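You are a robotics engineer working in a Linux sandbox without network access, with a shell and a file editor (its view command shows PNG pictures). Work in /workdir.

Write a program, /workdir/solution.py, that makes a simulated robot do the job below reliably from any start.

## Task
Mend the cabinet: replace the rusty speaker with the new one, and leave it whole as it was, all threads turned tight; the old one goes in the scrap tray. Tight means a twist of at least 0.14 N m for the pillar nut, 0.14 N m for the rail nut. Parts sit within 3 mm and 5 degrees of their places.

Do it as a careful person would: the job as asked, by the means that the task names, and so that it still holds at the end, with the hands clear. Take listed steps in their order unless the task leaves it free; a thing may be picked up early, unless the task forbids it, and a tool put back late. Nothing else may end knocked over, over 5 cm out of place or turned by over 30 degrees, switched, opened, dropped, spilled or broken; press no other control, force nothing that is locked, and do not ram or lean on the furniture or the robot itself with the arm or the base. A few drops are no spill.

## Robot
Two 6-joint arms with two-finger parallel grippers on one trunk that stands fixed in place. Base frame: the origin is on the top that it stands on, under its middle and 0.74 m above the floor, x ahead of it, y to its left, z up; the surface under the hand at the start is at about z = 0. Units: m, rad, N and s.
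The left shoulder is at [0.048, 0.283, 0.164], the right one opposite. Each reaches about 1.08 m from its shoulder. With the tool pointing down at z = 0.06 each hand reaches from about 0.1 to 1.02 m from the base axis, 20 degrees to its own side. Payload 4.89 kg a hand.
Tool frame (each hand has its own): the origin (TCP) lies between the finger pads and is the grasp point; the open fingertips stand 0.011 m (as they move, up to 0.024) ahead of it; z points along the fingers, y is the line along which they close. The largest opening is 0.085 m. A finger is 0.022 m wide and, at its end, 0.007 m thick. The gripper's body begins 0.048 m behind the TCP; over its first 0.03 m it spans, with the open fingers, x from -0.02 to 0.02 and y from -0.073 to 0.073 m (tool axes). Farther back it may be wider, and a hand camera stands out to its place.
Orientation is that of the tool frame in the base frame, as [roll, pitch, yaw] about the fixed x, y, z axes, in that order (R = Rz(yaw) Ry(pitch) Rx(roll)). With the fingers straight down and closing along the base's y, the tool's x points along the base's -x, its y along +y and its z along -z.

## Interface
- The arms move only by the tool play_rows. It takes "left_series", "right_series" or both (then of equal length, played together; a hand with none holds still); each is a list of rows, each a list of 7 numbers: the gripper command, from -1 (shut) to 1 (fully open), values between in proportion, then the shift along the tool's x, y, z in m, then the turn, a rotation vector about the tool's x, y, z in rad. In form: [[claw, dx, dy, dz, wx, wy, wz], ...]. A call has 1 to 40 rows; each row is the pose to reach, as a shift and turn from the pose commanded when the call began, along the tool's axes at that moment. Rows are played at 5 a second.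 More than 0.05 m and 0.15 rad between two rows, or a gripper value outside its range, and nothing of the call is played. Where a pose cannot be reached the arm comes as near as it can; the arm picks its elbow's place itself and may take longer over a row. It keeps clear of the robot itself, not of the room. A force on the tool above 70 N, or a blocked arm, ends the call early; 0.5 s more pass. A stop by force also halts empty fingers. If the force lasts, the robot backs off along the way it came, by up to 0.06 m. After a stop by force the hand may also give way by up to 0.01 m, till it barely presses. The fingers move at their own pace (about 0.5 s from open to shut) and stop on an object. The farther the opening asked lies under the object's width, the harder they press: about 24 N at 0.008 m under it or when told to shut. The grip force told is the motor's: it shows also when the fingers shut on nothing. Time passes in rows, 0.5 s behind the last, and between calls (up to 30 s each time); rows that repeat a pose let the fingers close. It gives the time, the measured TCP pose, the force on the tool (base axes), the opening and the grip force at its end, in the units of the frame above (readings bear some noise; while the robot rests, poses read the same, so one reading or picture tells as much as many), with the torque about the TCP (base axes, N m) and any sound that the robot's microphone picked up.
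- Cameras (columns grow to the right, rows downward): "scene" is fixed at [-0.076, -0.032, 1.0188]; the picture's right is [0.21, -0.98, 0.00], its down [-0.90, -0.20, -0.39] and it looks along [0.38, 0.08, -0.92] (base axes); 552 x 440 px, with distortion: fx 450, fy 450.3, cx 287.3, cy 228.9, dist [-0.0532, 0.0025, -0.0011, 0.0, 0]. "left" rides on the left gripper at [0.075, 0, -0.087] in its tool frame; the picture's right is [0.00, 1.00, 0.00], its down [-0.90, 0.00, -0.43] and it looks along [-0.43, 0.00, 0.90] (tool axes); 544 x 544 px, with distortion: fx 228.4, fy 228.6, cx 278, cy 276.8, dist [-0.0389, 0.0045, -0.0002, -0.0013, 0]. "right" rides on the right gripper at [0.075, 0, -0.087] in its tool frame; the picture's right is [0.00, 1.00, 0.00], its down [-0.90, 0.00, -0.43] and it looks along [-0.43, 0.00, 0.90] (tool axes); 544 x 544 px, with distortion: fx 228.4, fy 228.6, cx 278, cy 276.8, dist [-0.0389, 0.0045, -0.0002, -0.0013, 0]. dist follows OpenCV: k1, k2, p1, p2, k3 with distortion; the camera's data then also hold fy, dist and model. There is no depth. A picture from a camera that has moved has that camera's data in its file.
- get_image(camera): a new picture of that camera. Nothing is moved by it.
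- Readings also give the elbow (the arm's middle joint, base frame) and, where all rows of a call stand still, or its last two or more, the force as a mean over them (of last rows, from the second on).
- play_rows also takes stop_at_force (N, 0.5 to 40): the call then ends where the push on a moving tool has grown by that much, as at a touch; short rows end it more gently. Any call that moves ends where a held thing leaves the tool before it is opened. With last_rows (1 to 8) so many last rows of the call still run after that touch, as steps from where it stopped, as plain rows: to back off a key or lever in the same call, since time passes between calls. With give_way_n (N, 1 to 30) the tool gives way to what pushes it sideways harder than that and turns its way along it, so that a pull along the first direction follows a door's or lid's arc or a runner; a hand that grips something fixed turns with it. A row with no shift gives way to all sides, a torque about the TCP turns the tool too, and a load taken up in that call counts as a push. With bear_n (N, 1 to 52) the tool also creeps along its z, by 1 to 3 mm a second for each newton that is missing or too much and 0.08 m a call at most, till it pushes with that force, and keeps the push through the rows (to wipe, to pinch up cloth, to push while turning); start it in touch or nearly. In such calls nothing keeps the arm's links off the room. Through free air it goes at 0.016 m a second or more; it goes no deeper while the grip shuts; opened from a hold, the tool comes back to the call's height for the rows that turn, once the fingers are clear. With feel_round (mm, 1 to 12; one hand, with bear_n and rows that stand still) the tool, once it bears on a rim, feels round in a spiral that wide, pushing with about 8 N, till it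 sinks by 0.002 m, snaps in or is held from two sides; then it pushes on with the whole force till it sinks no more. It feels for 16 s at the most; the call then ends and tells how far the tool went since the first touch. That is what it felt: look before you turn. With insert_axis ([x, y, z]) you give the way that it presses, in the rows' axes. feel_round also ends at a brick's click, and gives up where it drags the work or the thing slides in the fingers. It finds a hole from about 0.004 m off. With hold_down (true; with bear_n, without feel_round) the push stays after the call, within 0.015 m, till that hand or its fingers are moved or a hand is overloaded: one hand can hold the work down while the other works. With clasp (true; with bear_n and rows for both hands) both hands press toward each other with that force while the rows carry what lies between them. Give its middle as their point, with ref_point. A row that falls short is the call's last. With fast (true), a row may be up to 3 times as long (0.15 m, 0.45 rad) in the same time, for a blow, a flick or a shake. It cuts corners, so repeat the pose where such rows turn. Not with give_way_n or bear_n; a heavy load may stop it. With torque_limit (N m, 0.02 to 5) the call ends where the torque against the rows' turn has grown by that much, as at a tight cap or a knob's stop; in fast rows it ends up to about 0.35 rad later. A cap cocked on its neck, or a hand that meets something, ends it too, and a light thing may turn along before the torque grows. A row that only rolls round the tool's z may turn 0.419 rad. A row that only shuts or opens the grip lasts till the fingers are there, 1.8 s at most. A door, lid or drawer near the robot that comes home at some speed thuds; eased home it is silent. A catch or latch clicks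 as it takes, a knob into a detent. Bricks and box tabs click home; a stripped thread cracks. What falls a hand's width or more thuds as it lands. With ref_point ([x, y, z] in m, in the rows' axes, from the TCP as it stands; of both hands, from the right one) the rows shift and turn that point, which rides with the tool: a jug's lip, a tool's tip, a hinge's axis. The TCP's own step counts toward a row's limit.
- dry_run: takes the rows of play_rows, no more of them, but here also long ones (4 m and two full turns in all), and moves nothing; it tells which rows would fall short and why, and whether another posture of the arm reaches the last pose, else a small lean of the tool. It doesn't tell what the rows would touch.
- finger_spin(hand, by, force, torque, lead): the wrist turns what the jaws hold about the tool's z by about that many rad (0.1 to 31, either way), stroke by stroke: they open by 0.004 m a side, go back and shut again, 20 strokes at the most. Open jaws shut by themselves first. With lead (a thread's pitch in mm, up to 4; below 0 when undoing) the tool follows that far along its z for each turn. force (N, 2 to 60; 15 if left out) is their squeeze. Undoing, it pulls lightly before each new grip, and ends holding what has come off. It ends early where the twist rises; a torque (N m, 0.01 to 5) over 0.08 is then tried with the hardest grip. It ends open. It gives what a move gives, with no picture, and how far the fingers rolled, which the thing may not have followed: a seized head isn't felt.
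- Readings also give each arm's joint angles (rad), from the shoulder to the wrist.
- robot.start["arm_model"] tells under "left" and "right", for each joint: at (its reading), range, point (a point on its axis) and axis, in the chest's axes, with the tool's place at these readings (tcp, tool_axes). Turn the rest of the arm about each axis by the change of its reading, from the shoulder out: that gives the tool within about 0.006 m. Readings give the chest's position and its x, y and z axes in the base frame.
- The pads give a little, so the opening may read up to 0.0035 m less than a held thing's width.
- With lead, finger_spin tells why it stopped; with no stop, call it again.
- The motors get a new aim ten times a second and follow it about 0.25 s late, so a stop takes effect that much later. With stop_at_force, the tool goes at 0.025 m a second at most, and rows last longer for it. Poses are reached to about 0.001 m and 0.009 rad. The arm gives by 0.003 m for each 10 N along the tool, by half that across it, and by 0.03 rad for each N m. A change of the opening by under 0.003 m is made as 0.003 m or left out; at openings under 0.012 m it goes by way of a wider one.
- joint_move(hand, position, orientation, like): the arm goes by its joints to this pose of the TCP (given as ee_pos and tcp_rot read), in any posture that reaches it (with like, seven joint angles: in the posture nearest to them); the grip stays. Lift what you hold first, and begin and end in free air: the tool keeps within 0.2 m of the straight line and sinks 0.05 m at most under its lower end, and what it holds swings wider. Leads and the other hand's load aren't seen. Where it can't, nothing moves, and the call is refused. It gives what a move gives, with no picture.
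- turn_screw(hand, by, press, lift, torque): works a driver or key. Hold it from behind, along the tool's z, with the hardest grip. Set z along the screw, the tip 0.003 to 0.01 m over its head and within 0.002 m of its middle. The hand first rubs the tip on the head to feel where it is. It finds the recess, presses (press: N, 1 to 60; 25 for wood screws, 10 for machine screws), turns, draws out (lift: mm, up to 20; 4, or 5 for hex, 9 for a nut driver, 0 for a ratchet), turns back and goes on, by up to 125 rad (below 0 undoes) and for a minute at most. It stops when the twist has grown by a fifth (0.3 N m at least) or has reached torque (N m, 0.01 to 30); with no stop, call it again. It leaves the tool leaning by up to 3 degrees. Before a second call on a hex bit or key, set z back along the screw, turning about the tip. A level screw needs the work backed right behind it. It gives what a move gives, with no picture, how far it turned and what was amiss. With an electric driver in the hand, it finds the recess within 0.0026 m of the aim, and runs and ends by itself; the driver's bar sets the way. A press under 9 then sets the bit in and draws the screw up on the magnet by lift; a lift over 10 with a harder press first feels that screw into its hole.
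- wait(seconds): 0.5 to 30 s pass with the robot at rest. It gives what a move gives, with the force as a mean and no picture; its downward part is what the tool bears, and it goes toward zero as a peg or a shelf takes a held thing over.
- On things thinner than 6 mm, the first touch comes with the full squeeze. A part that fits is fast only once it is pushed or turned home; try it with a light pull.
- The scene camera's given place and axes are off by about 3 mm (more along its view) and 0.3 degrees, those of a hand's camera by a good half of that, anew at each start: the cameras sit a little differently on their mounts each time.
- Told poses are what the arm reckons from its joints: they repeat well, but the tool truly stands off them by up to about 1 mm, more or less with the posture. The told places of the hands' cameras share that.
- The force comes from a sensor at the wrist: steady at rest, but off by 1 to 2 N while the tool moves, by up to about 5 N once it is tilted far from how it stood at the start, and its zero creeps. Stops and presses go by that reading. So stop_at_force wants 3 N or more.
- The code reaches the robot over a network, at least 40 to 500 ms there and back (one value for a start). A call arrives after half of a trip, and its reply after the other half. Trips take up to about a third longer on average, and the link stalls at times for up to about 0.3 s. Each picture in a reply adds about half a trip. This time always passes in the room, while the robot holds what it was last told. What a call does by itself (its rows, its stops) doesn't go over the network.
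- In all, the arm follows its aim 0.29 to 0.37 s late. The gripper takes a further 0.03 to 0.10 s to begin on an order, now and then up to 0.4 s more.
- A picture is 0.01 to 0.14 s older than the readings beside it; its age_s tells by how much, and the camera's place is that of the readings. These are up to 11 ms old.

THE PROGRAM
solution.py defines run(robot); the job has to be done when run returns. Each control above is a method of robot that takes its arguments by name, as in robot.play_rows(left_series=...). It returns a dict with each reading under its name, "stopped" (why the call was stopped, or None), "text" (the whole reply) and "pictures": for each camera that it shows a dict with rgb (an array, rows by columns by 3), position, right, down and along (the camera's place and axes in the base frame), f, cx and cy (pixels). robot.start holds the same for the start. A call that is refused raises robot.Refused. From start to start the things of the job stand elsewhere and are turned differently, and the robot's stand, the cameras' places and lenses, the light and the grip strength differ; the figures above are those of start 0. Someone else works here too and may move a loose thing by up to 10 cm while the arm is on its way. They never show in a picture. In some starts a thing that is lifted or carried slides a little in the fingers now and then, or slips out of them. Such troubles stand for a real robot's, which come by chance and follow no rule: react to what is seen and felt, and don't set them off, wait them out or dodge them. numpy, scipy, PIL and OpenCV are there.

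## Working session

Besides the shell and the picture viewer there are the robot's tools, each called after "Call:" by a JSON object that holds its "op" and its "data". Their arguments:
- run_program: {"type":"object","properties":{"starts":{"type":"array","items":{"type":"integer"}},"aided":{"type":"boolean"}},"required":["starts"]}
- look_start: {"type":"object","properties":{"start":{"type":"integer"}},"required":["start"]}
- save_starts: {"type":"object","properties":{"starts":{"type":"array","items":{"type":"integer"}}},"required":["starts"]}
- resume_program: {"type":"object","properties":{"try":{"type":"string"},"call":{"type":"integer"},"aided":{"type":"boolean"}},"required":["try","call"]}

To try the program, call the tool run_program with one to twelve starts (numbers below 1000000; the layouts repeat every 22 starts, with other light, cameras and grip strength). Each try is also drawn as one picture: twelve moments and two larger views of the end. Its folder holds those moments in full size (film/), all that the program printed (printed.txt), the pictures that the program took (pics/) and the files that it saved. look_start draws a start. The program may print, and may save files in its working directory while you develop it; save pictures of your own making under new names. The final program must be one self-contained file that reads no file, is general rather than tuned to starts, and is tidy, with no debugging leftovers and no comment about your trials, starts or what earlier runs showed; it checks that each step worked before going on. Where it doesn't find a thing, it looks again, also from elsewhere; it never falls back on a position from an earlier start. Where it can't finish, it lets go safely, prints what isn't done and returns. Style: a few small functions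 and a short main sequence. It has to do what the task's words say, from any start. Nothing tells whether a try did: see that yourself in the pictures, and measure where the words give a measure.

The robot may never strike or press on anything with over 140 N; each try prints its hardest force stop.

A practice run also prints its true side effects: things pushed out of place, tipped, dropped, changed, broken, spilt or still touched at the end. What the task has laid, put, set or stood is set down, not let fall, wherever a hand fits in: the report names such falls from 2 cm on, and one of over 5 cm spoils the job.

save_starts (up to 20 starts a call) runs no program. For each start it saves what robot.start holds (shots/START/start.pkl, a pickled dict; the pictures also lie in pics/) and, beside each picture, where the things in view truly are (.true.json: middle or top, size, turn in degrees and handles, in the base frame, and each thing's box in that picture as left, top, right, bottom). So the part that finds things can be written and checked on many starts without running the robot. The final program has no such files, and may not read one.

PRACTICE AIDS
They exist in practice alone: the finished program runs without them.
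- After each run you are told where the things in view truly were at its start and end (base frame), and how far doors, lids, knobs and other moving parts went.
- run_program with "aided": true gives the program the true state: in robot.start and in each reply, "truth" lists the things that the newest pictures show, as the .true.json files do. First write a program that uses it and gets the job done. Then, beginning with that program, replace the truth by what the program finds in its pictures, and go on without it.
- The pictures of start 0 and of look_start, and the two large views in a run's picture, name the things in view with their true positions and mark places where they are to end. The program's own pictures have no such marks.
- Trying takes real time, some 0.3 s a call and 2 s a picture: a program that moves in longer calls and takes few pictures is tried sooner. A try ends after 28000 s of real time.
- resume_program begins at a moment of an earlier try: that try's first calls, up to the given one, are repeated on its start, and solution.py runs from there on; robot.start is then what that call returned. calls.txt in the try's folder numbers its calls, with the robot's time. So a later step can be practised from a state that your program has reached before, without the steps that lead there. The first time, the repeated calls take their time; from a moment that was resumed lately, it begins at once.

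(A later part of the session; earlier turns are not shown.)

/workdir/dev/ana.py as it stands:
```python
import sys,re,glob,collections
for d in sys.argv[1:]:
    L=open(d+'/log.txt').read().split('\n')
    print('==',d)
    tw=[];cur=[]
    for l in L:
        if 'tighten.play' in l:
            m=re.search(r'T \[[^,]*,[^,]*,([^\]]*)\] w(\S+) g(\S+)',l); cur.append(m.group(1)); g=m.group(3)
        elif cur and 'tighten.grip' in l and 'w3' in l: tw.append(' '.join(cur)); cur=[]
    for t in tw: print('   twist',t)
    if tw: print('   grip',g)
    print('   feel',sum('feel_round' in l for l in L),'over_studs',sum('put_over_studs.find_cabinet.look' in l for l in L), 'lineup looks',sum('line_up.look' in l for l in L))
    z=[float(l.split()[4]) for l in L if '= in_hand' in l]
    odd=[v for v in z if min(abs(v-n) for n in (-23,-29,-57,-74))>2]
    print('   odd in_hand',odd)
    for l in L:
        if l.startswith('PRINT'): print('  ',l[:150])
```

```bash
cd /workdir && awk '$1>=196 && $1<=275' runs/011_start47/log.txt | grep -v "^    " | cut -c1-170; ls start0/pics; cat start0/pics/000_scene.true.json 2>/dev/null | head -50
```

```text
196 set_down.go.play t551 [334.9,-485.4,85.2] q-1.80 F [0.4,-0.9,0.4] T [0.14,0.04,0.01] w23.7 g33   
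197 touch.go.play t553 [335.2,-485.7,74.2] q-1.80 F [-0.1,-1.1,1.4] T [0.1,-0.04,0.02] w23.7 g33 {'stop_at_force': 4} STOP6: the force on the tool changed by as much  
198 let_go.grip.play t554 [335.2,-485.7,74.2] q-1.80 F [-0.2,-1.1,0.7] T [0.15,-0.03,0.02] w32.6 g0   
199 rise.go.play t556 [335.0,-485.5,120.1] q-1.80 F [0.1,-0.8,-0.1] T [0.11,0.03,0.01] w32.6 g0   
200 set_down.look.picture LOOK pillar n [335,-486,31] y-24 t0
201 rise.go.play t557 [335.3,-484.9,200.1] q-1.80 F [-0.3,-0.6,-0.4] T [0.07,-0.05,0.01] w32.6 g0   
202 travel.go.play t560 [279.7,-29.5,319.4] q-3.14 F [-0.3,-1.1,-0.1] T [0.15,-0.06,0.0] w32.6 g0   
203 search.look.picture LOOK 
204 travel.go.play t566 [218.6,-28.9,200.2] q-1.25 F [-0.2,-0.6,0.3] T [0.08,-0.02,0.03] w32.6 g0   
205 find_cabinet.look.picture LOOK 
206 find_cabinet.look.picture LOOK 
207 travel.go.play t568 [218.0,-29.1,200.1] q-1.25 F [0.1,-0.9,0.3] T [0.13,0.01,0.01] w74.7 g0   
208 travel.go.play t569 [218.6,-28.3,107.9] q-1.25 F [-0.5,-0.8,0.3] T [0.11,-0.08,0.03] w74.7 g0   
209 take_out.look.picture LOOK 
210 take_out.go.play t572 [218.4,-28.7,72.8] q-1.25 F [-0.2,-1.0,0.3] T [0.12,-0.03,0.02] w74.7 g0 {'stop_at_force': 8}  
211 hold.grip.play t574 [218.3,-28.9,73.0] q-1.25 F [-0.6,-1.3,1.4] T [0.19,-0.13,0.03] w55.9 g36   
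212 lift.go.play t575 [217.8,-28.6,97.6] q-1.25 F [-0.3,-1.1,-4.4] T [0.17,-0.04,0.02] w55.9 g37 {'stop_at_force': 15}  
213 rise.go.play t576 [217.5,-29.1,199.2] q-1.25 F [-0.2,-0.9,-4.1] T [0.12,-0.04,0.01] w55.9 g36   
214 travel.go.play t578 [240.7,248.2,198.5] q-1.57 F [-0.1,-1.3,-4.1] T [0.18,-0.03,0.03] w55.9 g37   
215 travel.go.play t580 [241.3,248.3,106.0] q-1.57 F [-0.1,-0.9,-3.8] T [0.13,-0.02,0.04] w55.9 g37   
216 scrap.look.picture LOOK rusty sp [242,248,75] y-90 t0
217 set_down.look.picture LOOK 
218 set_down.go.play t582 [241.6,248.5,73.0] q-1.57 F [-0.5,-0.7,-4.3] T [0.09,-0.08,0.02] w55.9 g37   
219 touch.go.play t584 [241.9,248.7,61.0] q-1.57 F [0.3,-0.5,-2.1] T [0.06,0.08,0.02] w55.9 g37 {'stop_at_force': 4} STOP7: the force on the tool changed by as much  
220 let_go.grip.play t585 [241.9,248.7,61.0] q-1.57 F [-0.0,-0.7,0.2] T [0.07,-0.04,0.02] w75.1 g0   
221 rise.go.play t587 [241.5,248.4,120.1] q-1.57 F [0.1,-0.8,-0.3] T [0.12,0.01,0.01] w75.1 g0   
222 set_down.look.picture LOOK rusty sp [242,249,30] y-90 t0
223 rise.go.play t588 [241.6,248.3,199.6] q-1.57 F [0.0,-1.0,0.0] T [0.14,0.0,0.01] w75.1 g0   
224 travel.go.play t592 [280.2,-29.2,319.7] q-3.14 F [-0.2,-0.8,0.0] T [0.12,-0.03,0.0] w75.1 g0   
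225 search.look.picture LOOK 
226 travel.go.play t597 [44.7,246.8,198.4] q-1.17 F [0.2,-0.8,-0.1] T [0.12,0.04,0.01] w75.1 g0   
227 travel.go.play t598 [44.7,246.4,109.0] q-1.17 F [-0.3,-1.0,0.1] T [0.13,-0.06,0.02] w75.1 g0   
228 pick_up.look.picture LOOK 
229 pick_up.go.play t599 [44.6,246.7,77.3] q-1.17 F [0.1,-1.1,0.4] T [0.16,0.01,0.03] w75.1 g0   
230 pick_up.go.play t601 [43.8,246.6,57.0] q-1.17 F [-0.2,-1.0,0.3] T [0.15,-0.03,0.02] w75.1 g0 {'stop_at_force': 8}  
231 hold.grip.play t603 [43.9,246.6,57.4] q-1.17 F [-0.2,-1.0,1.4] T [-0.07,0.38,0.01] w55.9 g37   
232 lift.go.play t604 [44.0,246.3,81.6] q-1.17 F [-0.4,-0.8,-4.6] T [0.1,-0.06,0.0] w55.9 g37 {'stop_at_force': 15}  
233 move.put_in.play t606 [44.0,246.4,82.0] q-1.17 F [-0.2,-0.5,-4.6] T [0.03,0.0,0.0] w55.9 g37   
234 rise.go.play t607 [44.7,246.8,200.0] q-1.17 F [-0.1,-0.3,-4.2] T [0.03,-0.01,0.01] w55.9 g37   
235 travel.go.play t609 [218.0,-28.2,200.6] q-1.24 F [-0.4,0.0,-4.5] T [0.0,-0.05,0.02] w55.9 g37   
236 find_cabinet.look.picture LOOK new spea [218,-28,169] y-71 t0
237 line_up.go.play t612 [219.5,-29.7,95.6] q-1.25 F [-0.1,-0.5,-4.0] T [0.07,0.0,0.03] w55.9 g37   
238 line_up.look.picture LOOK new spea [219,-30,64] y-72 t0
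239 line_up.go.play t613 [219.3,-28.7,95.3] q-1.25 F [-0.4,-0.7,-3.9] T [0.1,-0.07,0.03] w55.9 g36   
240 line_up.look.picture LOOK new spea [219,-29,64] y-72 t0
241 line_up.go.play t615 [218.4,-28.9,96.4] q-1.25 F [0.2,-0.4,-4.0] T [0.05,0.02,0.03] w55.9 g37   
242 line_up.look.picture LOOK new spea [218,-29,65] y-72 t0
243 line_up.go.play t616 [218.6,-28.9,95.3] q-1.25 F [0.0,-0.8,-4.1] T [0.12,-0.01,0.03] w55.9 g37   
244 line_up.look.picture LOOK new spea [218,-29,64] y-72 t0
245 touch.go.play t619 [219.2,-29.4,83.5] q-1.26 F [-0.1,-0.4,-3.8] T [0.05,-0.02,0.03] w55.9 g37 {'stop_at_force': 4}  
246 put_over_studs.look.picture LOOK new spea [219,-29,52] y-72 t1
247 touch.go.play t621 [219.4,-29.2,73.5] q-1.26 F [0.3,-0.5,-2.8] T [0.09,-0.08,0.05] w55.9 g37 {'stop_at_force': 4} STOP5: the force on the tool changed by as much  
248 let_go.grip.play t623 [219.4,-29.2,73.4] q-1.26 F [-0.1,-0.5,-0.2] T [0.05,0.0,0.02] w75.1 g0   
249 rise.go.play t624 [218.9,-29.5,113.4] q-1.26 F [-0.2,-1.0,-0.6] T [0.15,-0.03,0.0] w75.1 g0   
250 fasten.look.picture LOOK new spea [219,-29,42] y-72 t0
251 rise.go.play t625 [219.4,-28.9,200.1] q-1.26 F [-0.2,-0.9,-0.2] T [0.12,-0.04,0.02] w75.1 g0   
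252 travel.go.play t627 [315.0,-348.9,240.1] q-1.80 F [-0.2,-0.8,0.1] T [0.11,-0.03,0.04] w75.1 g0   
253 search.look.picture LOOK 
254 travel.go.play t629 [314.4,-350.3,200.2] q-1.80 F [-0.1,-0.6,0.3] T [0.08,-0.02,0.04] w31.8 g0   
255 travel.go.play t630 [314.9,-350.9,110.4] q-1.80 F [-0.2,-1.1,0.0] T [0.15,-0.02,0.03] w31.8 g0   
256 pick_up.look.picture LOOK 
257 pick_up.go.play t632 [314.4,-349.6,93.8] q-1.80 F [-0.3,-0.4,0.5] T [0.06,-0.05,0.03] w31.8 g0   
258 pick_up.go.play t633 [314.3,-349.6,73.8] q-1.80 F [0.0,-1.1,0.3] T [0.15,0.01,0.03] w31.8 g0 {'stop_at_force': 8}  
259 hold.grip.play t635 [314.3,-349.6,74.0] q-1.80 F [-0.3,-0.9,0.6] T [0.08,0.01,0.03] w21.8 g31   
260 move.pick_up.picture LOOK 
261 lift.go.play t637 [314.5,-349.5,98.7] q-1.80 F [-0.1,-0.7,-0.7] T [0.09,-0.02,0.0] w21.8 g31 {'stop_at_force': 15}  
262 move.put_in.play t638 [314.5,-349.5,98.6] q-1.80 F [-0.0,-0.7,-0.8] T [0.09,-0.02,0.01] w21.8 g32   
263 rise.go.play t639 [314.3,-349.2,199.1] q-1.80 F [-0.1,-0.7,-0.6] T [0.09,-0.01,0.01] w21.8 g31   
264 travel.go.play t642 [218.2,-28.7,198.2] q-1.26 F [-0.1,-1.2,-0.2] T [0.17,-0.03,0.02] w21.8 g32   
265 find_cabinet.look.picture LOOK pillar n [219,-29,155] y18 t0
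266 line_up.go.play t643 [272.0,-55.9,113.3] q-1.25 F [-0.1,-0.7,0.1] T [0.1,-0.01,0.02] w21.8 g31   
267 line_up.look.picture LOOK pillar n [272,-56,70] y19 t0
268 line_up.go.play t644 [271.7,-54.8,112.0] q-1.25 F [-0.2,-0.8,0.4] T [0.12,-0.02,0.03] w21.8 g31   
269 line_up.look.picture LOOK pillar n [272,-55,69] y19 t0
270 touch.go.play t646 [270.9,-55.0,100.0] q-1.25 F [0.1,-1.4,0.3] T [0.06,-0.03,0.01] w21.8 g31 {'stop_at_force': 4}  
271 put_over_studs.look.picture LOOK pillar n [271,-55,57] y19 t0
272 touch.go.play t648 [271.3,-55.2,97.8] q-1.25 F [-0.2,-0.9,0.2] T [0.04,-0.02,0.03] w21.8 g31 {'stop_at_force': 4} STOP3: the force on the tool changed by as much  
273 move.put_in.play t649 [271.7,-55.2,97.5] q-2.81 F [0.1,-3.8,1.4] T [-0.11,-0.03,0.04] w21.8 g31   
274 put_in.on_thread.play t650 [271.6,-55.3,97.6] q-2.82 F [3.9,-2.7,-5.0] T [-0.05,-0.1,0.01] w21.8 g32   
275 move.put_in.play t651 [271.7,-55.2,97.5] q-2.82 F [0.3,-3.9,1.0] T [-0.06,-0.05,0.02] w21.8 g31   
000_left.json
000_left.png
000_right.json
000_right.png
000_scene.json
000_scene.png
```

```bash
cd /workdir && for f in runs/*/log.txt; do if grep -q "held thing left" $f; then echo "== $f"; grep -n -B6 -A4 "held thing left" $f | grep -v "    =" | cut -c1-230; fi; done; python3 dev/ana.py runs/009* runs/010* runs/011* | grep -v twist | grep -v "grip\|feel"
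```

```text
== runs/006_start0/log.txt
17-probe 0.0020 t 113.3 at [0.1768, -0.1707, 0.1367] aim [0.1768, -0.1707, 0.1367] yaw 3.57 F [0.1, -0.2, 0.0] T [0.05, -0.01, 0.0] w 0.0239 g 23.3 room [5.934, 0.0] stopped in row 4 (right hand): the force on the tool changed by 
18-probe 0.0030 t 118.6 at [0.1779, -0.1702, 0.1364] aim [0.1779, -0.1702, 0.1364] yaw 3.57 F [-0.2, 0.9, 0.6] T [-0.1, -0.05, 0.01] w 0.0239 g 23.8 room [5.934, 0.0] stopped in row 4 (right hand): the force on the tool changed by
19-seat t 122.7 at [0.1746, -0.1699, 0.1365] aim [0.1746, -0.1699, 0.1365] yaw 3.57 F [0.2, -0.2, 0.3] T [0.04, -0.02, 0.01] w 0.0239 g 23.5 room [5.934, 0.0] stopped in row 4 (right hand): the force on the tool changed by as much
20- grip t 125.8 at [0.1754, -0.1664, 0.1401] aim [0.1746, -0.1699, 0.1357] yaw 3.52 F [-1.12, 10.26, 9.55] T [0.39, -0.01, -0.03] w 0.0152 g 5.1 room [5.934, -0.175] None 
21-up 2.3 t 128.9 at [0.1778, -0.172, 0.1393] aim [0.1778, -0.172, 0.1393] yaw 1.19 F [1.7, -1.1, 0.9] T [-0.1, -0.15, 0.01] w 0.0141 g 15.2 room [3.491, -2.443] stopped in row 7 (right hand): the torque grew by the amount asked; 
22- rest t 130.4 at [0.1778, -0.172, 0.1394] aim [0.1778, -0.172, 0.1393] yaw 1.19 F [2.37, -1.1, 0.95] T [-0.09, -0.08, 0.02] w 0.0137 g 14.2 room [3.491, -2.443] None 
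23:tight 0.20 t 132.8 at [0.1777, -0.1725, 0.1403] aim [0.1777, -0.1725, 0.1403] yaw 0.9 F [0.4, -0.8, 1.3] T [-0.03, 0.02, 0.0] w 0.0131 g 0.4 room [3.316, -2.793] stopped in row 6 (right hand): the held thing left the tool; the 
24-   true rail nut [([0.2, 0.084, 0.104], -96.0, 0), ([0.178, -0.177, 0.11], 38.0, 51)]
25-   true pillar nut [([0.149, 0.002, 0.05], -96.0, 0), ([0.232, -0.007, 0.05], -96.0, 0), ([0.14, -0.082, 0.05], -96.0, 0), ([0.224, -0.091, 0.05], -96.0, 0)]
26- open t 135.1 at [0.1778, -0.1725, 0.1404] aim [0.1777, -0.1725, 0.1403] yaw 0.9 F [0.03, -0.32, -0.24] T [0.02, -0.02, 0.0] w 0.0319 g 0.0 room [3.316, -2.793] None 
27- rest t 138.5 at [0.1778, -0.1725, 0.1404] aim [0.1777, -0.1725, 0.1403] yaw 0.9 F [0.32, -0.34, -0.2] T [0.04, 0.01, 0.0] w 0.0131 g 0.4 room [3.316, -2.793] None 
== runs/009_start30/log.txt
166-117 take_out.unscrew.play t335 [139.6,-108.9,96.5] q0.66 F [1.0,1.5,-6.2] T [0.01,0.06,0.02] w24.0 g32   
167-118 take_out.unscrew.play t344 [139.5,-108.8,97.2] q0.61 F [1.5,1.3,-6.4] T [-0.04,0.07,0.0] w22.0 g28   
168-119 take_out.unscrew.play t352 [139.2,-108.9,100.2] q0.73 F [-0.6,-0.5,-1.4] T [-0.03,0.12,-0.01] w22.5 g27   
169-120 hold.grip.play t353 [139.2,-108.9,100.2] q0.73 F [0.4,0.1,-1.4] T [-0.04,0.11,-0.02] w22.5 g27   
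170-121 lift.go.play t355 [139.2,-108.8,125.2] q0.73 F [0.7,0.4,-0.3] T [-0.07,0.07,0.0] w22.5 g27 {'stop_at_force': 15}  
171-122 take_out.roll.play t357 [139.2,-108.9,124.9] q-1.53 F [0.6,-0.1,-0.5] T [0.0,0.06,-0.01] w22.5 g28   
172:123 rise.go.play t358 [138.9,-109.0,200.3] q-1.53 F [0.4,-0.1,-0.4] T [0.0,0.03,-0.01] w13.5 g0  STOP2: the held thing left the tool; the command 
173-PRINT the pillar nut slipped out of the fingers
174-124 move.grip.play t359 [138.9,-109.0,200.3] q-1.53 F [0.4,-0.2,-0.4] T [-0.02,0.02,-0.01] w32.5 g0   
175-125 travel.go.play t360 [138.9,-109.3,240.0] q-1.80 F [1.3,-0.3,-0.3] T [0.03,0.15,-0.01] w32.5 g0   
176-126 pick_up.search.look LOOK pillar n [139,-109,55] y-54 t0
== runs/010_start40/log.txt
137-92 take_out.unscrew.play t268 [231.9,-54.7,95.6] q0.65 F [5.2,0.8,-5.8] T [0.11,-0.02,-0.03] w22.0 g36   
138-93 take_out.unscrew.play t277 [231.9,-54.7,96.4] q0.59 F [2.2,-0.5,-5.2] T [-0.04,-0.11,-0.02] w24.1 g41   
139-94 take_out.unscrew.play t285 [231.9,-54.8,97.4] q0.54 F [2.8,-1.0,-5.0] T [0.04,0.01,-0.02] w22.0 g37   
140-95 take_out.unscrew.play t294 [231.3,-55.1,100.2] q0.66 F [-0.3,-1.0,-0.7] T [-0.01,0.06,-0.01] w24.1 g40   
141-96 hold.grip.play t295 [231.3,-55.1,100.3] q0.66 F [-0.2,-0.7,-0.6] T [-0.02,0.0,0.0] w24.1 g41   
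142-97 lift.go.play t297 [231.4,-54.9,125.1] q0.66 F [-0.1,-0.4,-0.7] T [0.07,-0.01,-0.01] w24.1 g40 {'stop_at_force': 15}  
143:98 take_out.roll.play t299 [231.4,-54.9,124.7] q-1.60 F [0.0,0.0,-0.1] T [-0.01,-0.01,0.0] w13.3 g0  STOP6: the held thing left the tool; the command 
144-PRINT the pillar nut slipped out of the fingers
145-99 move.grip.play t301 [231.4,-54.9,124.7] q-1.60 F [0.2,0.1,-0.1] T [0.02,0.03,0.0] w32.4 g0   
146-100 rise.go.play t302 [231.3,-55.0,200.5] q-1.60 F [0.2,-0.4,0.0] T [0.06,0.02,0.0] w32.4 g0   
147-101 retrieve.roll.play t304 [231.3,-54.9,200.4] q-0.40 F [0.2,0.3,-0.3] T [-0.04,0.04,-0.01] w32.4 g0   
== runs/011_start49/log.txt
85-50 take_out.unscrew.play t117 [202.9,93.9,124.7] q-1.61 F [-0.1,0.6,0.2] T [-0.11,-0.04,0.0] w31.6 g0   
86-51 take_out.unscrew.play t124 [202.7,94.2,125.8] q0.78 F [-2.8,0.5,-1.4] T [-0.19,-0.06,-0.02] w23.7 g38   
87-52 hold.grip.play t126 [202.7,94.2,125.8] q0.78 F [-2.9,0.8,-1.6] T [-0.21,-0.02,0.0] w23.7 g38   
88-53 lift.go.play t128 [202.9,94.5,138.5] q0.78 F [-1.8,5.3,-8.1] T [0.0,-0.02,0.02] w24.1 g38 {'stop_at_force': 15} STOP5: the force on the tool changed by as much  
89-PRINT Stopped: the rail nut doesn't come free. Not done: remove rail nut, remove rail, remove pillar nut, remove pillar nut, remove pillar nut, remove pillar nut, discard rusty speaker, install new speaker, install pillar nut, 
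90-54 rise.go.play t129 [202.0,93.0,200.7] q0.78 F [-0.8,-3.7,-15.1] T [0.08,0.15,0.03] w23.1 g36   
91:55 travel.go.play t132 [264.0,-146.6,204.0] q-0.78 F [0.1,0.3,-0.1] T [-0.06,0.02,-0.01] w12.7 g0  STOP12: the held thing left the tool; the comman ['heard: thud']
92-PRINT The hand could not be cleared: the rail nut slipped out of the fingers.
== runs/011_start50/log.txt
241-160 take_out.unscrew.play t440 [170.6,39.3,98.1] q0.79 F [0.4,1.3,-5.7] T [-0.01,0.05,-0.01] w24.0 g37   
242-161 take_out.unscrew.play t449 [170.8,39.4,100.6] q0.91 F [0.5,1.6,-0.5] T [0.07,-0.05,0.01] w21.9 g34   
243-162 hold.grip.play t450 [170.8,39.4,100.7] q0.91 F [0.5,1.5,-0.4] T [0.05,-0.03,0.01] w21.9 g34   
244-163 lift.go.play t452 [170.6,39.2,125.9] q0.91 F [0.0,0.5,-0.3] T [-0.07,0.0,-0.01] w21.9 g35 {'stop_at_force': 15}  
245-164 take_out.roll.play t454 [170.7,39.1,125.5] q-1.53 F [0.0,0.2,-0.4] T [-0.04,-0.01,0.0] w21.9 g34   
246-165 rise.go.play t455 [170.4,38.9,200.6] q-1.53 F [0.2,0.6,-0.3] T [-0.09,0.02,-0.01] w21.9 g34   
247:166 travel.go.play t458 [327.8,-439.8,199.7] q-1.80 F [-0.5,0.6,0.4] T [-0.12,-0.07,0.0] w12.9 g0  STOP11: the held thing left the tool; the comman ['heard: thud']
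248-PRINT the pillar nut slipped out of the fingers
249-167 let_go.grip.play t459 [327.8,-439.9,199.5] q-1.80 F [-0.3,0.8,0.2] T [-0.15,-0.03,-0.01] w31.5 g0   
250-168 travel.go.play t460 [327.9,-440.0,239.8] q-1.80 F [0.0,0.2,-0.2] T [-0.03,0.01,-0.01] w32.1 g0   
251-169 search.look.picture LOOK pillar n [377,-464,9] y51 t84
== runs/009_start26
   odd in_hand [-26.6]
   PRINT The speaker is replaced and all nuts are tight.
== runs/009_start28
   odd in_hand []
   PRINT Stopped: the hand did not get where it was sent. Not done: install pillar nut, install rail, install rail nut, install rail nut
   PRINT The hand could not be cleared: the hand did not get where it was sent.
== runs/009_start30
   odd in_hand []
   PRINT the pillar nut slipped out of the fingers
   PRINT Stopped: the pillar nut isn't found. Not done: remove pillar nut, remove pillar nut, remove pillar nut, remove rusty speaker, install new speake
== runs/009_start34
   odd in_hand []
   PRINT Stopped: the hand did not get where it was sent. Not done: install pillar nut, install rail, install rail nut, install rail nut
   PRINT The hand could not be cleared: the hand did not get where it was sent.
== runs/010_start30
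   odd in_hand [-31.9, -31.9, -31.9, -31.9, -31.9, -31.9]
   PRINT The speaker is replaced and all nuts are tight.
== runs/010_start40
   odd in_hand []
   PRINT the pillar nut slipped out of the fingers
   PRINT The speaker is replaced and all nuts are tight.
== runs/010_start41
   odd in_hand []
   PRINT The speaker is replaced and all nuts are tight.
== runs/010_start42
   odd in_hand [-76.3, -70.9, -71.0, -71.0, -71.0, -71.0, -71.0]
   PRINT The speaker is replaced and all nuts are tight.
== runs/010_start43
   odd in_hand []
   PRINT The speaker is replaced and all nuts are tight.
== runs/010_start44
   odd in_hand []
   PRINT The speaker is replaced and all nuts are tight.
== runs/010_start45
   odd in_hand []
   PRINT The speaker is replaced and all nuts are tight.
== runs/010_start46
   odd in_hand [-76.3, -71.5, -63.4, -63.5, -63.5, -63.5]
   PRINT the fingers missed the rail nut
   PRINT The speaker is replaced and all nuts are tight.
== runs/011_start47
   odd in_hand []
   PRINT The speaker is replaced and all nuts are tight.
== runs/011_start48
   odd in_hand []
   PRINT the rail doesn't stand where it was put
   PRINT Stopped: there is no room for the pillar nut. Not done: remove pillar nut, discard rusty speaker, install new speaker, install pillar nut, insta
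== runs/011_start49
   odd in_hand []
   PRINT Stopped: the rail nut doesn't come free. Not done: remove rail nut, remove rail, remove pillar nut, remove pillar nut, remove pillar nut, remove
   PRINT The hand could not be cleared: the rail nut slipped out of the fingers.
== runs/011_start50
   odd in_hand []
   PRINT the pillar nut slipped out of the fingers
   PRINT Stopped: the pillar nut isn't found. Not done: remove pillar nut, remove pillar nut, discard rusty speaker, install new speaker, install pillar 
```

```bash
cd /workdir && cat dev/sol.py dev/dbg.py > solution.py
```

```text
(no output)
```

Call:
{"op": "run_program", "data": {"starts": [48,49,50,51,52,53,54,55,56,57,58,59], "aided": true}}

```text
start 48: the program ran to its end; ended at 1272 s after 607 calls; force stops 0; side effects: none; picture: runs/012_start48/film.png
truly, at the start (base frame, m): practice cabinet middle [0.227, -0.027, 0.054], turned -91.0 degrees; new speaker middle [0.05, 0.222, 0.026], turned -77.0 degrees; back rail middle [0.214, -0.027, 0.09], turned -91.0 degrees; pillar nut middle [0.173, 0.016, 0.05], turned -91.0 degrees; pillar nut middle [0.257, 0.014, 0.05], turned -91.0 degrees; pillar nut middle [0.171, -0.068, 0.05], turned -91.0 degrees; pillar nut middle [0.255, -0.069, 0.05], turned -91.0 degrees; rail nut middle [0.216, 0.102, 0.104], turned -91.0 degrees; rail nut middle [0.211, -0.156, 0.104], turned -91.0 degrees; rusty speaker middle [0.214, -0.027, 0.042], turned -91.0 degrees; scrap tray top [0.243, 0.25, 0.004], turned -90.0 degrees; leaflet middle [0.468, 0.008, 0.133], turned -91.0 degrees; scrap tray middle [0.243, 0.25, 0.014], turned -90.0 degrees
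truly, at the end (base frame, m): practice cabinet middle [0.224, -0.028, 0.054], turned -92.0 degrees; new speaker middle [0.212, -0.028, 0.042], turned -92.0 degrees; back rail middle [0.212, -0.027, 0.09], turned -92.0 degrees; pillar nut middle [0.171, 0.015, 0.05], turned -75.0 degrees; pillar nut middle [0.255, 0.013, 0.05], turned -97.0 degrees; pillar nut middle [0.169, -0.069, 0.05], turned -89.0 degrees; pillar nut middle [0.253, -0.071, 0.05], turned -52.0 degrees; rail nut middle [0.215, 0.101, 0.104], turned -98.0 degrees; rail nut middle [0.208, -0.157, 0.104], turned -65.0 degrees; rusty speaker middle [0.244, 0.25, 0.03], turned -90.0 degrees; scrap tray top [0.243, 0.25, 0.004], turned -90.0 degrees; scrap tray middle [0.243, 0.25, 0.014], turned -90.0 degrees; leaflet middle [0.468, 0.008, 0.133], turned -91.0 degrees
The speaker is replaced and all nuts are tight.

start 49: the program ran to its end; ended at 1320 s after 600 calls; force stops 0; side effects: none; picture: runs/012_start49/film.png
truly, at the start (base frame, m): practice cabinet middle [0.209, -0.035, 0.054], turned -93.0 degrees; new speaker middle [0.058, 0.183, 0.026], turned -101.0 degrees; back rail middle [0.196, -0.034, 0.09], turned -93.0 degrees; pillar nut middle [0.156, 0.01, 0.05], turned -93.0 degrees; pillar nut middle [0.24, 0.006, 0.05], turned -93.0 degrees; pillar nut middle [0.152, -0.074, 0.05], turned -93.0 degrees; pillar nut middle [0.236, -0.078, 0.05], turned -93.0 degrees; rail nut middle [0.203, 0.095, 0.104], turned -93.0 degrees; rail nut middle [0.19, -0.163, 0.104], turned -93.0 degrees; rusty speaker middle [0.196, -0.034, 0.042], turned -93.0 degrees; scrap tray top [0.243, 0.25, 0.004], turned -90.0 degrees; leaflet middle [0.497, -0.09, 0.133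], turned -101.0 degrees; scrap tray middle [0.243, 0.25, 0.014], turned -90.0 degrees
truly, at the end (base frame, m): practice cabinet middle [0.207, -0.036, 0.054], turned -93.0 degrees; new speaker middle [0.194, -0.035, 0.042], turned -93.0 degrees; back rail middle [0.195, -0.035, 0.09], turned -93.0 degrees; pillar nut middle [0.154, 0.008, 0.05], turned -107.0 degrees; pillar nut middle [0.238, 0.004, 0.05], turned -105.0 degrees; pillar nut middle [0.15, -0.076, 0.05], turned -74.0 degrees; pillar nut middle [0.234, -0.079, 0.05], turned -61.0 degrees; rail nut middle [0.2, 0.093, 0.104], turned -81.0 degrees; rail nut middle [0.188, -0.164, 0.104], turned -86.0 degrees; rusty speaker middle [0.243, 0.25, 0.03], turned -90.0 degrees; scrap tray middle [0.243, 0.25, 0.014], turned -90.0 degrees; leaflet middle [0.497, -0.09, 0.133], turned -101.0 degrees
The speaker is replaced and all nuts are tight.

start 50: the program ran to its end; ended at 1274 s after 600 calls; force stops 0; side effects: none; picture: runs/012_start50/film.png
truly, at the start (base frame, m): practice cabinet middle [0.226, -0.001, 0.054], turned -88.0 degrees; new speaker middle [0.024, 0.232, 0.026], turned -77.0 degrees; back rail middle [0.214, -0.001, 0.09], turned -88.0 degrees; pillar nut middle [0.17, 0.039, 0.05], turned -88.0 degrees; pillar nut middle [0.254, 0.042, 0.05], turned -88.0 degrees; pillar nut middle [0.174, -0.045, 0.05], turned -88.0 degrees; pillar nut middle [0.258, -0.042, 0.05], turned -88.0 degrees; rail nut middle [0.208, 0.127, 0.104], turned -88.0 degrees; rail nut middle [0.219, -0.13, 0.104], turned -88.0 degrees; rusty speaker middle [0.214, -0.001, 0.042], turned -88.0 degrees; scrap tray top [0.243, 0.25, 0.004], turned -90.0 degrees; leaflet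 middle [0.496, -0.061, 0.133], turned -82.0 degrees; scrap tray middle [0.243, 0.25, 0.014], turned -90.0 degrees
truly, at the end (base frame, m): practice cabinet middle [0.225, -0.003, 0.054], turned -88.0 degrees; new speaker middle [0.212, -0.004, 0.042], turned -88.0 degrees; back rail middle [0.213, -0.003, 0.09], turned -88.0 degrees; pillar nut middle [0.169, 0.037, 0.05], turned -92.0 degrees; pillar nut middle [0.253, 0.04, 0.05], turned -70.0 degrees; pillar nut middle [0.172, -0.047, 0.05], turned -73.0 degrees; pillar nut middle [0.256, -0.044, 0.05], turned -44.0 degrees; rail nut middle [0.208, 0.125, 0.104], turned -90.0 degrees; rail nut middle [0.217, -0.132, 0.104], turned -61.0 degrees; rusty speaker middle [0.244, 0.25, 0.03], turned -90.0 degrees; scrap tray top [0.243, 0.25, 0.004], turned -90.0 degrees; scrap tray middle [0.243, 0.25, 0.014], turned -90.0 degrees; leaflet middle [0.496, -0.061, 0.133], turned -82.0 degrees
The speaker is replaced and all nuts are tight.

start 51: the program ran to its end; ended at 1174 s after 453 calls; force stops 0; side effects: none; picture: runs/012_start51/film.png
truly, at the start (base frame, m): practice cabinet middle [0.213, -0.043, 0.054], turned -85.0 degrees; new speaker middle [0.071, 0.224, 0.026], turned -101.0 degrees; back rail middle [0.201, -0.044, 0.09], turned -85.0 degrees; pillar nut middle [0.156, -0.006, 0.05], turned -85.0 degrees; pillar nut middle [0.239, 0.001, 0.05], turned -85.0 degrees; pillar nut middle [0.162, -0.09, 0.05], turned -85.0 degrees; pillar nut middle [0.246, -0.083, 0.05], turned -85.0 degrees; rail nut middle [0.19, 0.084, 0.104], turned -85.0 degrees; rail nut middle [0.211, -0.173, 0.104], turned -85.0 degrees; rusty speaker middle [0.201, -0.044, 0.042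], turned -85.0 degrees; scrap tray top [0.243, 0.25, 0.004], turned -90.0 degrees; leaflet middle [0.512, -0.081, 0.133], turned -84.0 degrees
truly, at the end (base frame, m): practice cabinet middle [0.212, -0.045, 0.054], turned -86.0 degrees; new speaker middle [0.199, -0.047, 0.042], turned -85.0 degrees; back rail middle [0.482, -0.475, 0.006], turned -46.0 degrees; pillar nut middle [0.154, -0.008, 0.05], turned -60.0 degrees; pillar nut middle [0.238, -0.001, 0.05], turned -48.0 degrees; pillar nut middle [0.161, -0.091, 0.05], turned -35.0 degrees; pillar nut middle [0.244, -0.085, 0.05], turned -35.0 degrees; rail nut middle [0.307, -0.306, 0.009], turned -36.0 degrees; rail nut middle [0.299, -0.259, 0.009], turned -14.0 degrees; rusty speaker middle [0.244, 0.248, 0.03], turned -90.0 degrees; scrap tray top [0.243, 0.25, 0.004], turned -90.0 degrees; leaflet middle [0.512, -0.081, 0.133], turned -84.0 degrees; scrap tray middle [0.243, 0.25, 0.014], turned -90.0 degrees
Stopped: a nut doesn't get tight. Not done: install pillar nut, install rail, install rail nut, install rail nut

start 52: the program ran to its end; ended at 1286 s after 600 calls; force stops 0; side effects: none; picture: runs/012_start52/film.png
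truly, at the start (base frame, m): practice cabinet middle [0.192, -0.064, 0.054], turned -87.0 degrees; new speaker middle [0.061, 0.161, 0.026], turned -79.0 degrees; back rail middle [0.18, -0.065, 0.09], turned -87.0 degrees; pillar nut middle [0.136, -0.025, 0.05], turned -87.0 degrees; pillar nut middle [0.22, -0.021, 0.05], turned -87.0 degrees; pillar nut middle [0.14, -0.109, 0.05], turned -87.0 degrees; pillar nut middle [0.224, -0.105, 0.05], turned -87.0 degrees; rail nut middle [0.174, 0.064, 0.104], turned -87.0 degrees; rail nut middle [0.186, -0.194, 0.104], turned -87.0 degrees; rusty speaker middle [0.18, -0.065, 0.042], turned -87.0 degrees; scrap tray top [0.243, 0.25, 0.004], turned -90.0 degrees; leaflet middle [0.461, -0.054, 0.133], turned -89.0 degrees
truly, at the end (base frame, m): practice cabinet middle [0.191, -0.066, 0.054], turned -88.0 degrees; new speaker middle [0.178, -0.066, 0.042], turned -88.0 degrees; back rail middle [0.178, -0.066, 0.09], turned -88.0 degrees; pillar nut middle [0.134, -0.026, 0.05], turned -68.0 degrees; pillar nut middle [0.218, -0.023, 0.05], turned -91.0 degrees; pillar nut middle [0.138, -0.11, 0.05], turned -69.0 degrees; pillar nut middle [0.222, -0.107, 0.05], turned -54.0 degrees; rail nut middle [0.172, 0.062, 0.104], turned -103.0 degrees; rail nut middle [0.183, -0.195, 0.104], turned -44.0 degrees; rusty speaker middle [0.244, 0.252, 0.03], turned -90.0 degrees; scrap tray middle [0.243, 0.25, 0.014], turned -90.0 degrees; leaflet middle [0.461, -0.054, 0.133], turned -89.0 degrees
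The speaker is replaced and all nuts are tight.

start 53: the program ran to its end; ended at 1498 s after 606 calls; force stops 0; side effects: none; picture: runs/012_start53/film.png
truly, at the start (base frame, m): practice cabinet middle [0.207, -0.024, 0.054], turned -79.0 degrees; new speaker middle [0.034, 0.246, 0.026], turned -77.0 degrees; back rail middle [0.195, -0.026, 0.09], turned -79.0 degrees; pillar nut middle [0.146, 0.007, 0.05], turned -79.0 degrees; pillar nut middle [0.228, 0.023, 0.05], turned -79.0 degrees; pillar nut middle [0.162, -0.076, 0.05], turned -79.0 degrees; pillar nut middle [0.244, -0.059, 0.05], turned -79.0 degrees; rail nut middle [0.17, 0.1, 0.104], turned -79.0 degrees; rail nut middle [0.22, -0.153, 0.104], turned -79.0 degrees; rusty speaker middle [0.195, -0.026, 0.042], turned -79.0 degrees; scrap tray top [0.243, 0.25, 0.004], turned -90.0 degrees; leaflet middle [0.536, -0.149, 0.133], turned -86.0 degrees
truly, at the end (base frame, m): practice cabinet middle [0.205, -0.027, 0.054], turned -79.0 degrees; new speaker middle [0.193, -0.03, 0.042], turned -79.0 degrees; back rail middle [0.193, -0.03, 0.09], turned -80.0 degrees; pillar nut middle [0.144, 0.004, 0.05], turned -63.0 degrees; pillar nut middle [0.226, 0.019, 0.05], turned -99.0 degrees; pillar nut middle [0.159, -0.079, 0.05], turned -65.0 degrees; pillar nut middle [0.242, -0.063, 0.05], turned -37.0 degrees; rail nut middle [0.169, 0.097, 0.104], turned -68.0 degrees; rail nut middle [0.217, -0.156, 0.104], turned -48.0 degrees; rusty speaker middle [0.243, 0.248, 0.03], turned -90.0 degrees; scrap tray middle [0.243, 0.25, 0.014], turned -90.0 degrees
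The speaker is replaced and all nuts are tight.

start 54: the program ran to its end; ended at 1326 s after 591 calls; force stops 0; side effects: none; picture: runs/012_start54/film.png
truly, at the start (base frame, m): practice cabinet middle [0.235, -0.028, 0.054], turned -109.0 degrees; new speaker middle [0.067, 0.231, 0.026], turned -72.0 degrees; back rail middle [0.223, -0.024, 0.09], turned -109.0 degrees; pillar nut middle [0.197, 0.029, 0.05], turned -109.0 degrees; pillar nut middle [0.277, 0.002, 0.05], turned -109.0 degrees; pillar nut middle [0.17, -0.05, 0.05], turned -109.0 degrees; pillar nut middle [0.249, -0.078, 0.05], turned -109.0 degrees; rail nut middle [0.266, 0.098, 0.104], turned -109.0 degrees; rail nut middle [0.181, -0.146, 0.104], turned -109.0 degrees; rusty speaker middle [0.223, -0.024, 0.042], turned -109.0 degrees; scrap tray top [0.243, 0.25, 0.004], turned -90.0 degrees; leaflet middle [0.515, 0.032, 0.133], turned -89.0 degrees; scrap tray middle [0.243, 0.25, 0.014], turned -90.0 degrees
truly, at the end (base frame, m): practice cabinet middle [0.233, -0.032, 0.054], turned -109.0 degrees; new speaker middle [0.221, -0.027, 0.042], turned -109.0 degrees; back rail middle [0.221, -0.028, 0.09], turned -109.0 degrees; pillar nut middle [0.195, 0.026, 0.05], turned -118.0 degrees; pillar nut middle [0.275, -0.001, 0.05], turned -90.0 degrees; pillar nut middle [0.168, -0.053, 0.05], turned -132.0 degrees; pillar nut middle [0.247, -0.081, 0.05], turned -93.0 degrees; rail nut middle [0.263, 0.094, 0.104], turned -119.0 degrees; rail nut middle [0.179, -0.149, 0.104], turned -96.0 degrees; rusty speaker middle [0.243, 0.25, 0.03], turned -90.0 degrees; scrap tray middle [0.243, 0.25, 0.014], turned -90.0 degrees; leaflet middle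 [0.515, 0.032, 0.133], turned -89.0 degrees
The speaker is replaced and all nuts are tight.

start 55: the program ran to its end; ended at 1391 s after 605 calls; force stops 0; side effects: none; picture: runs/012_start55/film.png
truly, at the start (base frame, m): practice cabinet middle [0.207, -0.043, 0.054], turned -101.0 degrees; new speaker middle [0.06, 0.194, 0.026], turned -69.0 degrees; back rail middle [0.195, -0.041, 0.09], turned -101.0 degrees; pillar nut middle [0.161, 0.008, 0.05], turned -101.0 degrees; pillar nut middle [0.244, -0.008, 0.05], turned -101.0 degrees; pillar nut middle [0.145, -0.074, 0.05], turned -101.0 degrees; pillar nut middle [0.228, -0.09, 0.05], turned -101.0 degrees; rail nut middle [0.219, 0.086, 0.104], turned -101.0 degrees; rail nut middle [0.17, -0.168, 0.104], turned -101.0 degrees; rusty speaker middle [0.195, -0.041, 0.042], turned -101.0 degrees; scrap tray top [0.243, 0.25, 0.004], turned -90.0 degrees; leaflet middle [0.504, -0.068, 0.133], turned -92.0 degrees; scrap tray middle [0.243, 0.25, 0.014], turned -90.0 degrees
truly, at the end (base frame, m): practice cabinet middle [0.205, -0.046, 0.054], turned -101.0 degrees; new speaker middle [0.192, -0.044, 0.042], turned -101.0 degrees; back rail middle [0.193, -0.044, 0.09], turned -101.0 degrees; pillar nut middle [0.16, 0.006, 0.05], turned -105.0 degrees; pillar nut middle [0.242, -0.01, 0.05], turned -83.0 degrees; pillar nut middle [0.143, -0.076, 0.05], turned -115.0 degrees; pillar nut middle [0.226, -0.093, 0.05], turned -87.0 degrees; rail nut middle [0.218, 0.083, 0.104], turned -126.0 degrees; rail nut middle [0.167, -0.17, 0.104], turned -55.0 degrees; rusty speaker middle [0.244, 0.249, 0.03], turned -90.0 degrees; scrap tray top [0.243, 0.25, 0.004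], turned -90.0 degrees; scrap tray middle [0.243, 0.25, 0.014], turned -90.0 degrees; leaflet middle [0.504, -0.068, 0.133], turned -92.0 degrees
the fingers missed the rail nut
The speaker is replaced and all nuts are tight.

start 56: the program ran to its end; ended at 1365 s after 610 calls; force stops 0; side effects: none; picture: runs/012_start56/film.png
truly, at the start (base frame, m): practice cabinet middle [0.223, -0.008, 0.054], turned -87.0 degrees; new speaker middle [0.047, 0.23, 0.026], turned -86.0 degrees; back rail middle [0.21, -0.009, 0.09], turned -87.0 degrees; pillar nut middle [0.166, 0.031, 0.05], turned -87.0 degrees; pillar nut middle [0.25, 0.035, 0.05], turned -87.0 degrees; pillar nut middle [0.17, -0.053, 0.05], turned -87.0 degrees; pillar nut middle [0.254, -0.048, 0.05], turned -87.0 degrees; rail nut middle [0.203, 0.12, 0.104], turned -87.0 degrees; rail nut middle [0.217, -0.138, 0.104], turned -87.0 degrees; rusty speaker middle [0.21, -0.009, 0.042], turned -87.0 degrees; scrap tray top [0.243, 0.25, 0.004], turned -90.0 degrees; leaflet middle [0.53, 0.04, 0.133], turned -100.0 degrees; scrap tray middle [0.243, 0.25, 0.014], turned -90.0 degrees
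truly, at the end (base frame, m): practice cabinet middle [0.22, -0.011, 0.054], turned -87.0 degrees; new speaker middle [0.208, -0.011, 0.042], turned -87.0 degrees; back rail middle [0.208, -0.011, 0.09], turned -87.0 degrees; pillar nut middle [0.164, 0.029, 0.05], turned -65.0 degrees; pillar nut middle [0.247, 0.033, 0.05], turned -68.0 degrees; pillar nut middle [0.168, -0.055, 0.05], turned -75.0 degrees; pillar nut middle [0.252, -0.051, 0.05], turned -61.0 degrees; rail nut middle [0.201, 0.118, 0.104], turned -76.0 degrees; rail nut middle [0.214, -0.14, 0.104], turned -47.0 degrees; rusty speaker middle [0.243, 0.249, 0.03], turned -90.0 degrees; scrap tray top [0.243, 0.25, 0.004], turned -90.0 degrees; scrap tray middle [0.243, 0.25, 0.014], turned -90.0 degrees; leaflet middle [0.53, 0.04, 0.133], turned -100.0 degrees
The speaker is replaced and all nuts are tight.

start 57: the program ran to its end; ended at 1289 s after 601 calls; force stops 0; side effects: none; picture: runs/012_start57/film.png
truly, at the start (base frame, m): practice cabinet middle [0.197, -0.017, 0.054], turned -81.0 degrees; new speaker middle [0.064, 0.208, 0.026], turned -91.0 degrees; back rail middle [0.185, -0.019, 0.09], turned -81.0 degrees; pillar nut middle [0.137, 0.016, 0.05], turned -81.0 degrees; pillar nut middle [0.22, 0.029, 0.05], turned -81.0 degrees; pillar nut middle [0.15, -0.067, 0.05], turned -81.0 degrees; pillar nut middle [0.233, -0.054, 0.05], turned -81.0 degrees; rail nut middle [0.165, 0.108, 0.104], turned -81.0 degrees; rail nut middle [0.205, -0.146, 0.104], turned -81.0 degrees; rusty speaker middle [0.185, -0.019, 0.042], turned -81.0 degrees; scrap tray top [0.243, 0.25, 0.004], turned -90.0 degrees; leaflet middle [0.526, -0.059, 0.133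], turned -80.0 degrees; scrap tray middle [0.243, 0.25, 0.014], turned -90.0 degrees
truly, at the end (base frame, m): practice cabinet middle [0.194, -0.02, 0.054], turned -81.0 degrees; new speaker middle [0.182, -0.022, 0.042], turned -81.0 degrees; back rail middle [0.182, -0.022, 0.09], turned -81.0 degrees; pillar nut middle [0.134, 0.013, 0.05], turned -67.0 degrees; pillar nut middle [0.217, 0.026, 0.05], turned -41.0 degrees; pillar nut middle [0.147, -0.07, 0.05], turned -38.0 degrees; pillar nut middle [0.23, -0.057, 0.05], turned -38.0 degrees; rail nut middle [0.162, 0.106, 0.104], turned -69.0 degrees; rail nut middle [0.201, -0.149, 0.104], turned -48.0 degrees; rusty speaker middle [0.243, 0.25, 0.03], turned -90.0 degrees; scrap tray middle [0.243, 0.25, 0.014], turned -90.0 degrees; leaflet middle [0.526, -0.059, 0.133], turned -80.0 degrees
the fingers missed the rail
The speaker is replaced and all nuts are tight.

start 58: the program ran to its end; ended at 658 s after 244 calls; force stops 0; side effects: none; picture: runs/012_start58/film.png
truly, at the start (base frame, m): practice cabinet middle [0.187, -0.048, 0.054], turned -91.0 degrees; new speaker middle [0.059, 0.238, 0.026], turned -44.0 degrees; back rail middle [0.174, -0.047, 0.09], turned -91.0 degrees; pillar nut middle [0.133, -0.005, 0.05], turned -91.0 degrees; pillar nut middle [0.217, -0.006, 0.05], turned -91.0 degrees; pillar nut middle [0.132, -0.089, 0.05], turned -91.0 degrees; pillar nut middle [0.216, -0.09, 0.05], turned -91.0 degrees; rail nut middle [0.176, 0.082, 0.104], turned -91.0 degrees; rail nut middle [0.173, -0.176, 0.104], turned -91.0 degrees; rusty speaker middle [0.174, -0.047, 0.042], turned -91.0 degrees; scrap tray top [0.243, 0.25, 0.004],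 turned -90.0 degrees; leaflet middle [0.549, -0.137, 0.133], turned -94.0 degrees
truly, at the end (base frame, m): practice cabinet middle [0.186, -0.048, 0.054], turned -91.0 degrees; new speaker middle [0.008, 0.156, 0.026], turned -55.0 degrees; back rail middle [0.48, -0.475, 0.006], turned -46.0 degrees; pillar nut middle [0.327, -0.439, 0.031], turned -39.0 degrees; pillar nut middle [0.335, -0.485, 0.031], turned -43.0 degrees; pillar nut middle [0.321, -0.395, 0.031], turned -44.0 degrees; pillar nut middle [0.313, -0.351, 0.031], turned -37.0 degrees; rail nut middle [0.306, -0.305, 0.009], turned -59.0 degrees; rail nut middle [0.299, -0.259, 0.009], turned -13.0 degrees; rusty speaker middle [0.244, 0.249, 0.03], turned -90.0 degrees; scrap tray top [0.243, 0.25, 0.004], turned -90.0 degrees; leaflet middle [0.549, -0.137, 0.133], turned -94.0 degrees
Stopped: the new speaker isn't found. Not done: install new speaker, install pillar nut, install pillar nut, install pillar nut, install pillar nut, install rail, install rail nut, install rail nut

start 59: the program ran to its end; ended at 1368 s after 657 calls; force stops 0; side effects: none; picture: runs/012_start59/film.png
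truly, at the start (base frame, m): practice cabinet middle [0.216, -0.032, 0.054], turned -97.0 degrees; back rail middle [0.204, -0.031, 0.09], turned -97.0 degrees; pillar nut middle [0.167, 0.016, 0.05], turned -97.0 degrees; pillar nut middle [0.251, 0.006, 0.05], turned -97.0 degrees; pillar nut middle [0.157, -0.067, 0.05], turned -97.0 degrees; pillar nut middle [0.241, -0.078, 0.05], turned -97.0 degrees; rail nut middle [0.219, 0.097, 0.104], turned -97.0 degrees; rail nut middle [0.188, -0.159, 0.104], turned -97.0 degrees; rusty speaker middle [0.204, -0.031, 0.042], turned -97.0 degrees; scrap tray top [0.243, 0.25, 0.004], turned -90.0 degrees; leaflet middle [0.512, -0.075, 0.133], turned -77.0 degrees; scrap tray middle [0.243, 0.25, 0.014], turned -90.0 degrees
truly, at the end (base frame, m): practice cabinet middle [0.215, -0.034, 0.054], turned -97.0 degrees; new speaker middle [0.202, -0.032, 0.042], turned -97.0 degrees; back rail middle [0.202, -0.032, 0.09], turned -97.0 degrees; pillar nut middle [0.166, 0.014, 0.05], turned -77.0 degrees; pillar nut middle [0.249, 0.004, 0.05], turned -75.0 degrees; pillar nut middle [0.155, -0.069, 0.05], turned -78.0 degrees; pillar nut middle [0.239, -0.079, 0.05], turned -78.0 degrees; rail nut middle [0.218, 0.096, 0.104], turned -101.0 degrees; rail nut middle [0.187, -0.161, 0.104], turned -80.0 degrees; rusty speaker middle [0.243, 0.25, 0.03], turned -90.0 degrees; scrap tray top [0.243, 0.25, 0.004], turned -90.0 degrees; scrap tray middle [0.243, 0.25, 0.014], turned -90.0 degrees; leaflet middle [0.512, -0.075, 0.133], turned -77.0 degrees
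the new speaker doesn't go onto its studs
The speaker is replaced and all nuts are tight.
```

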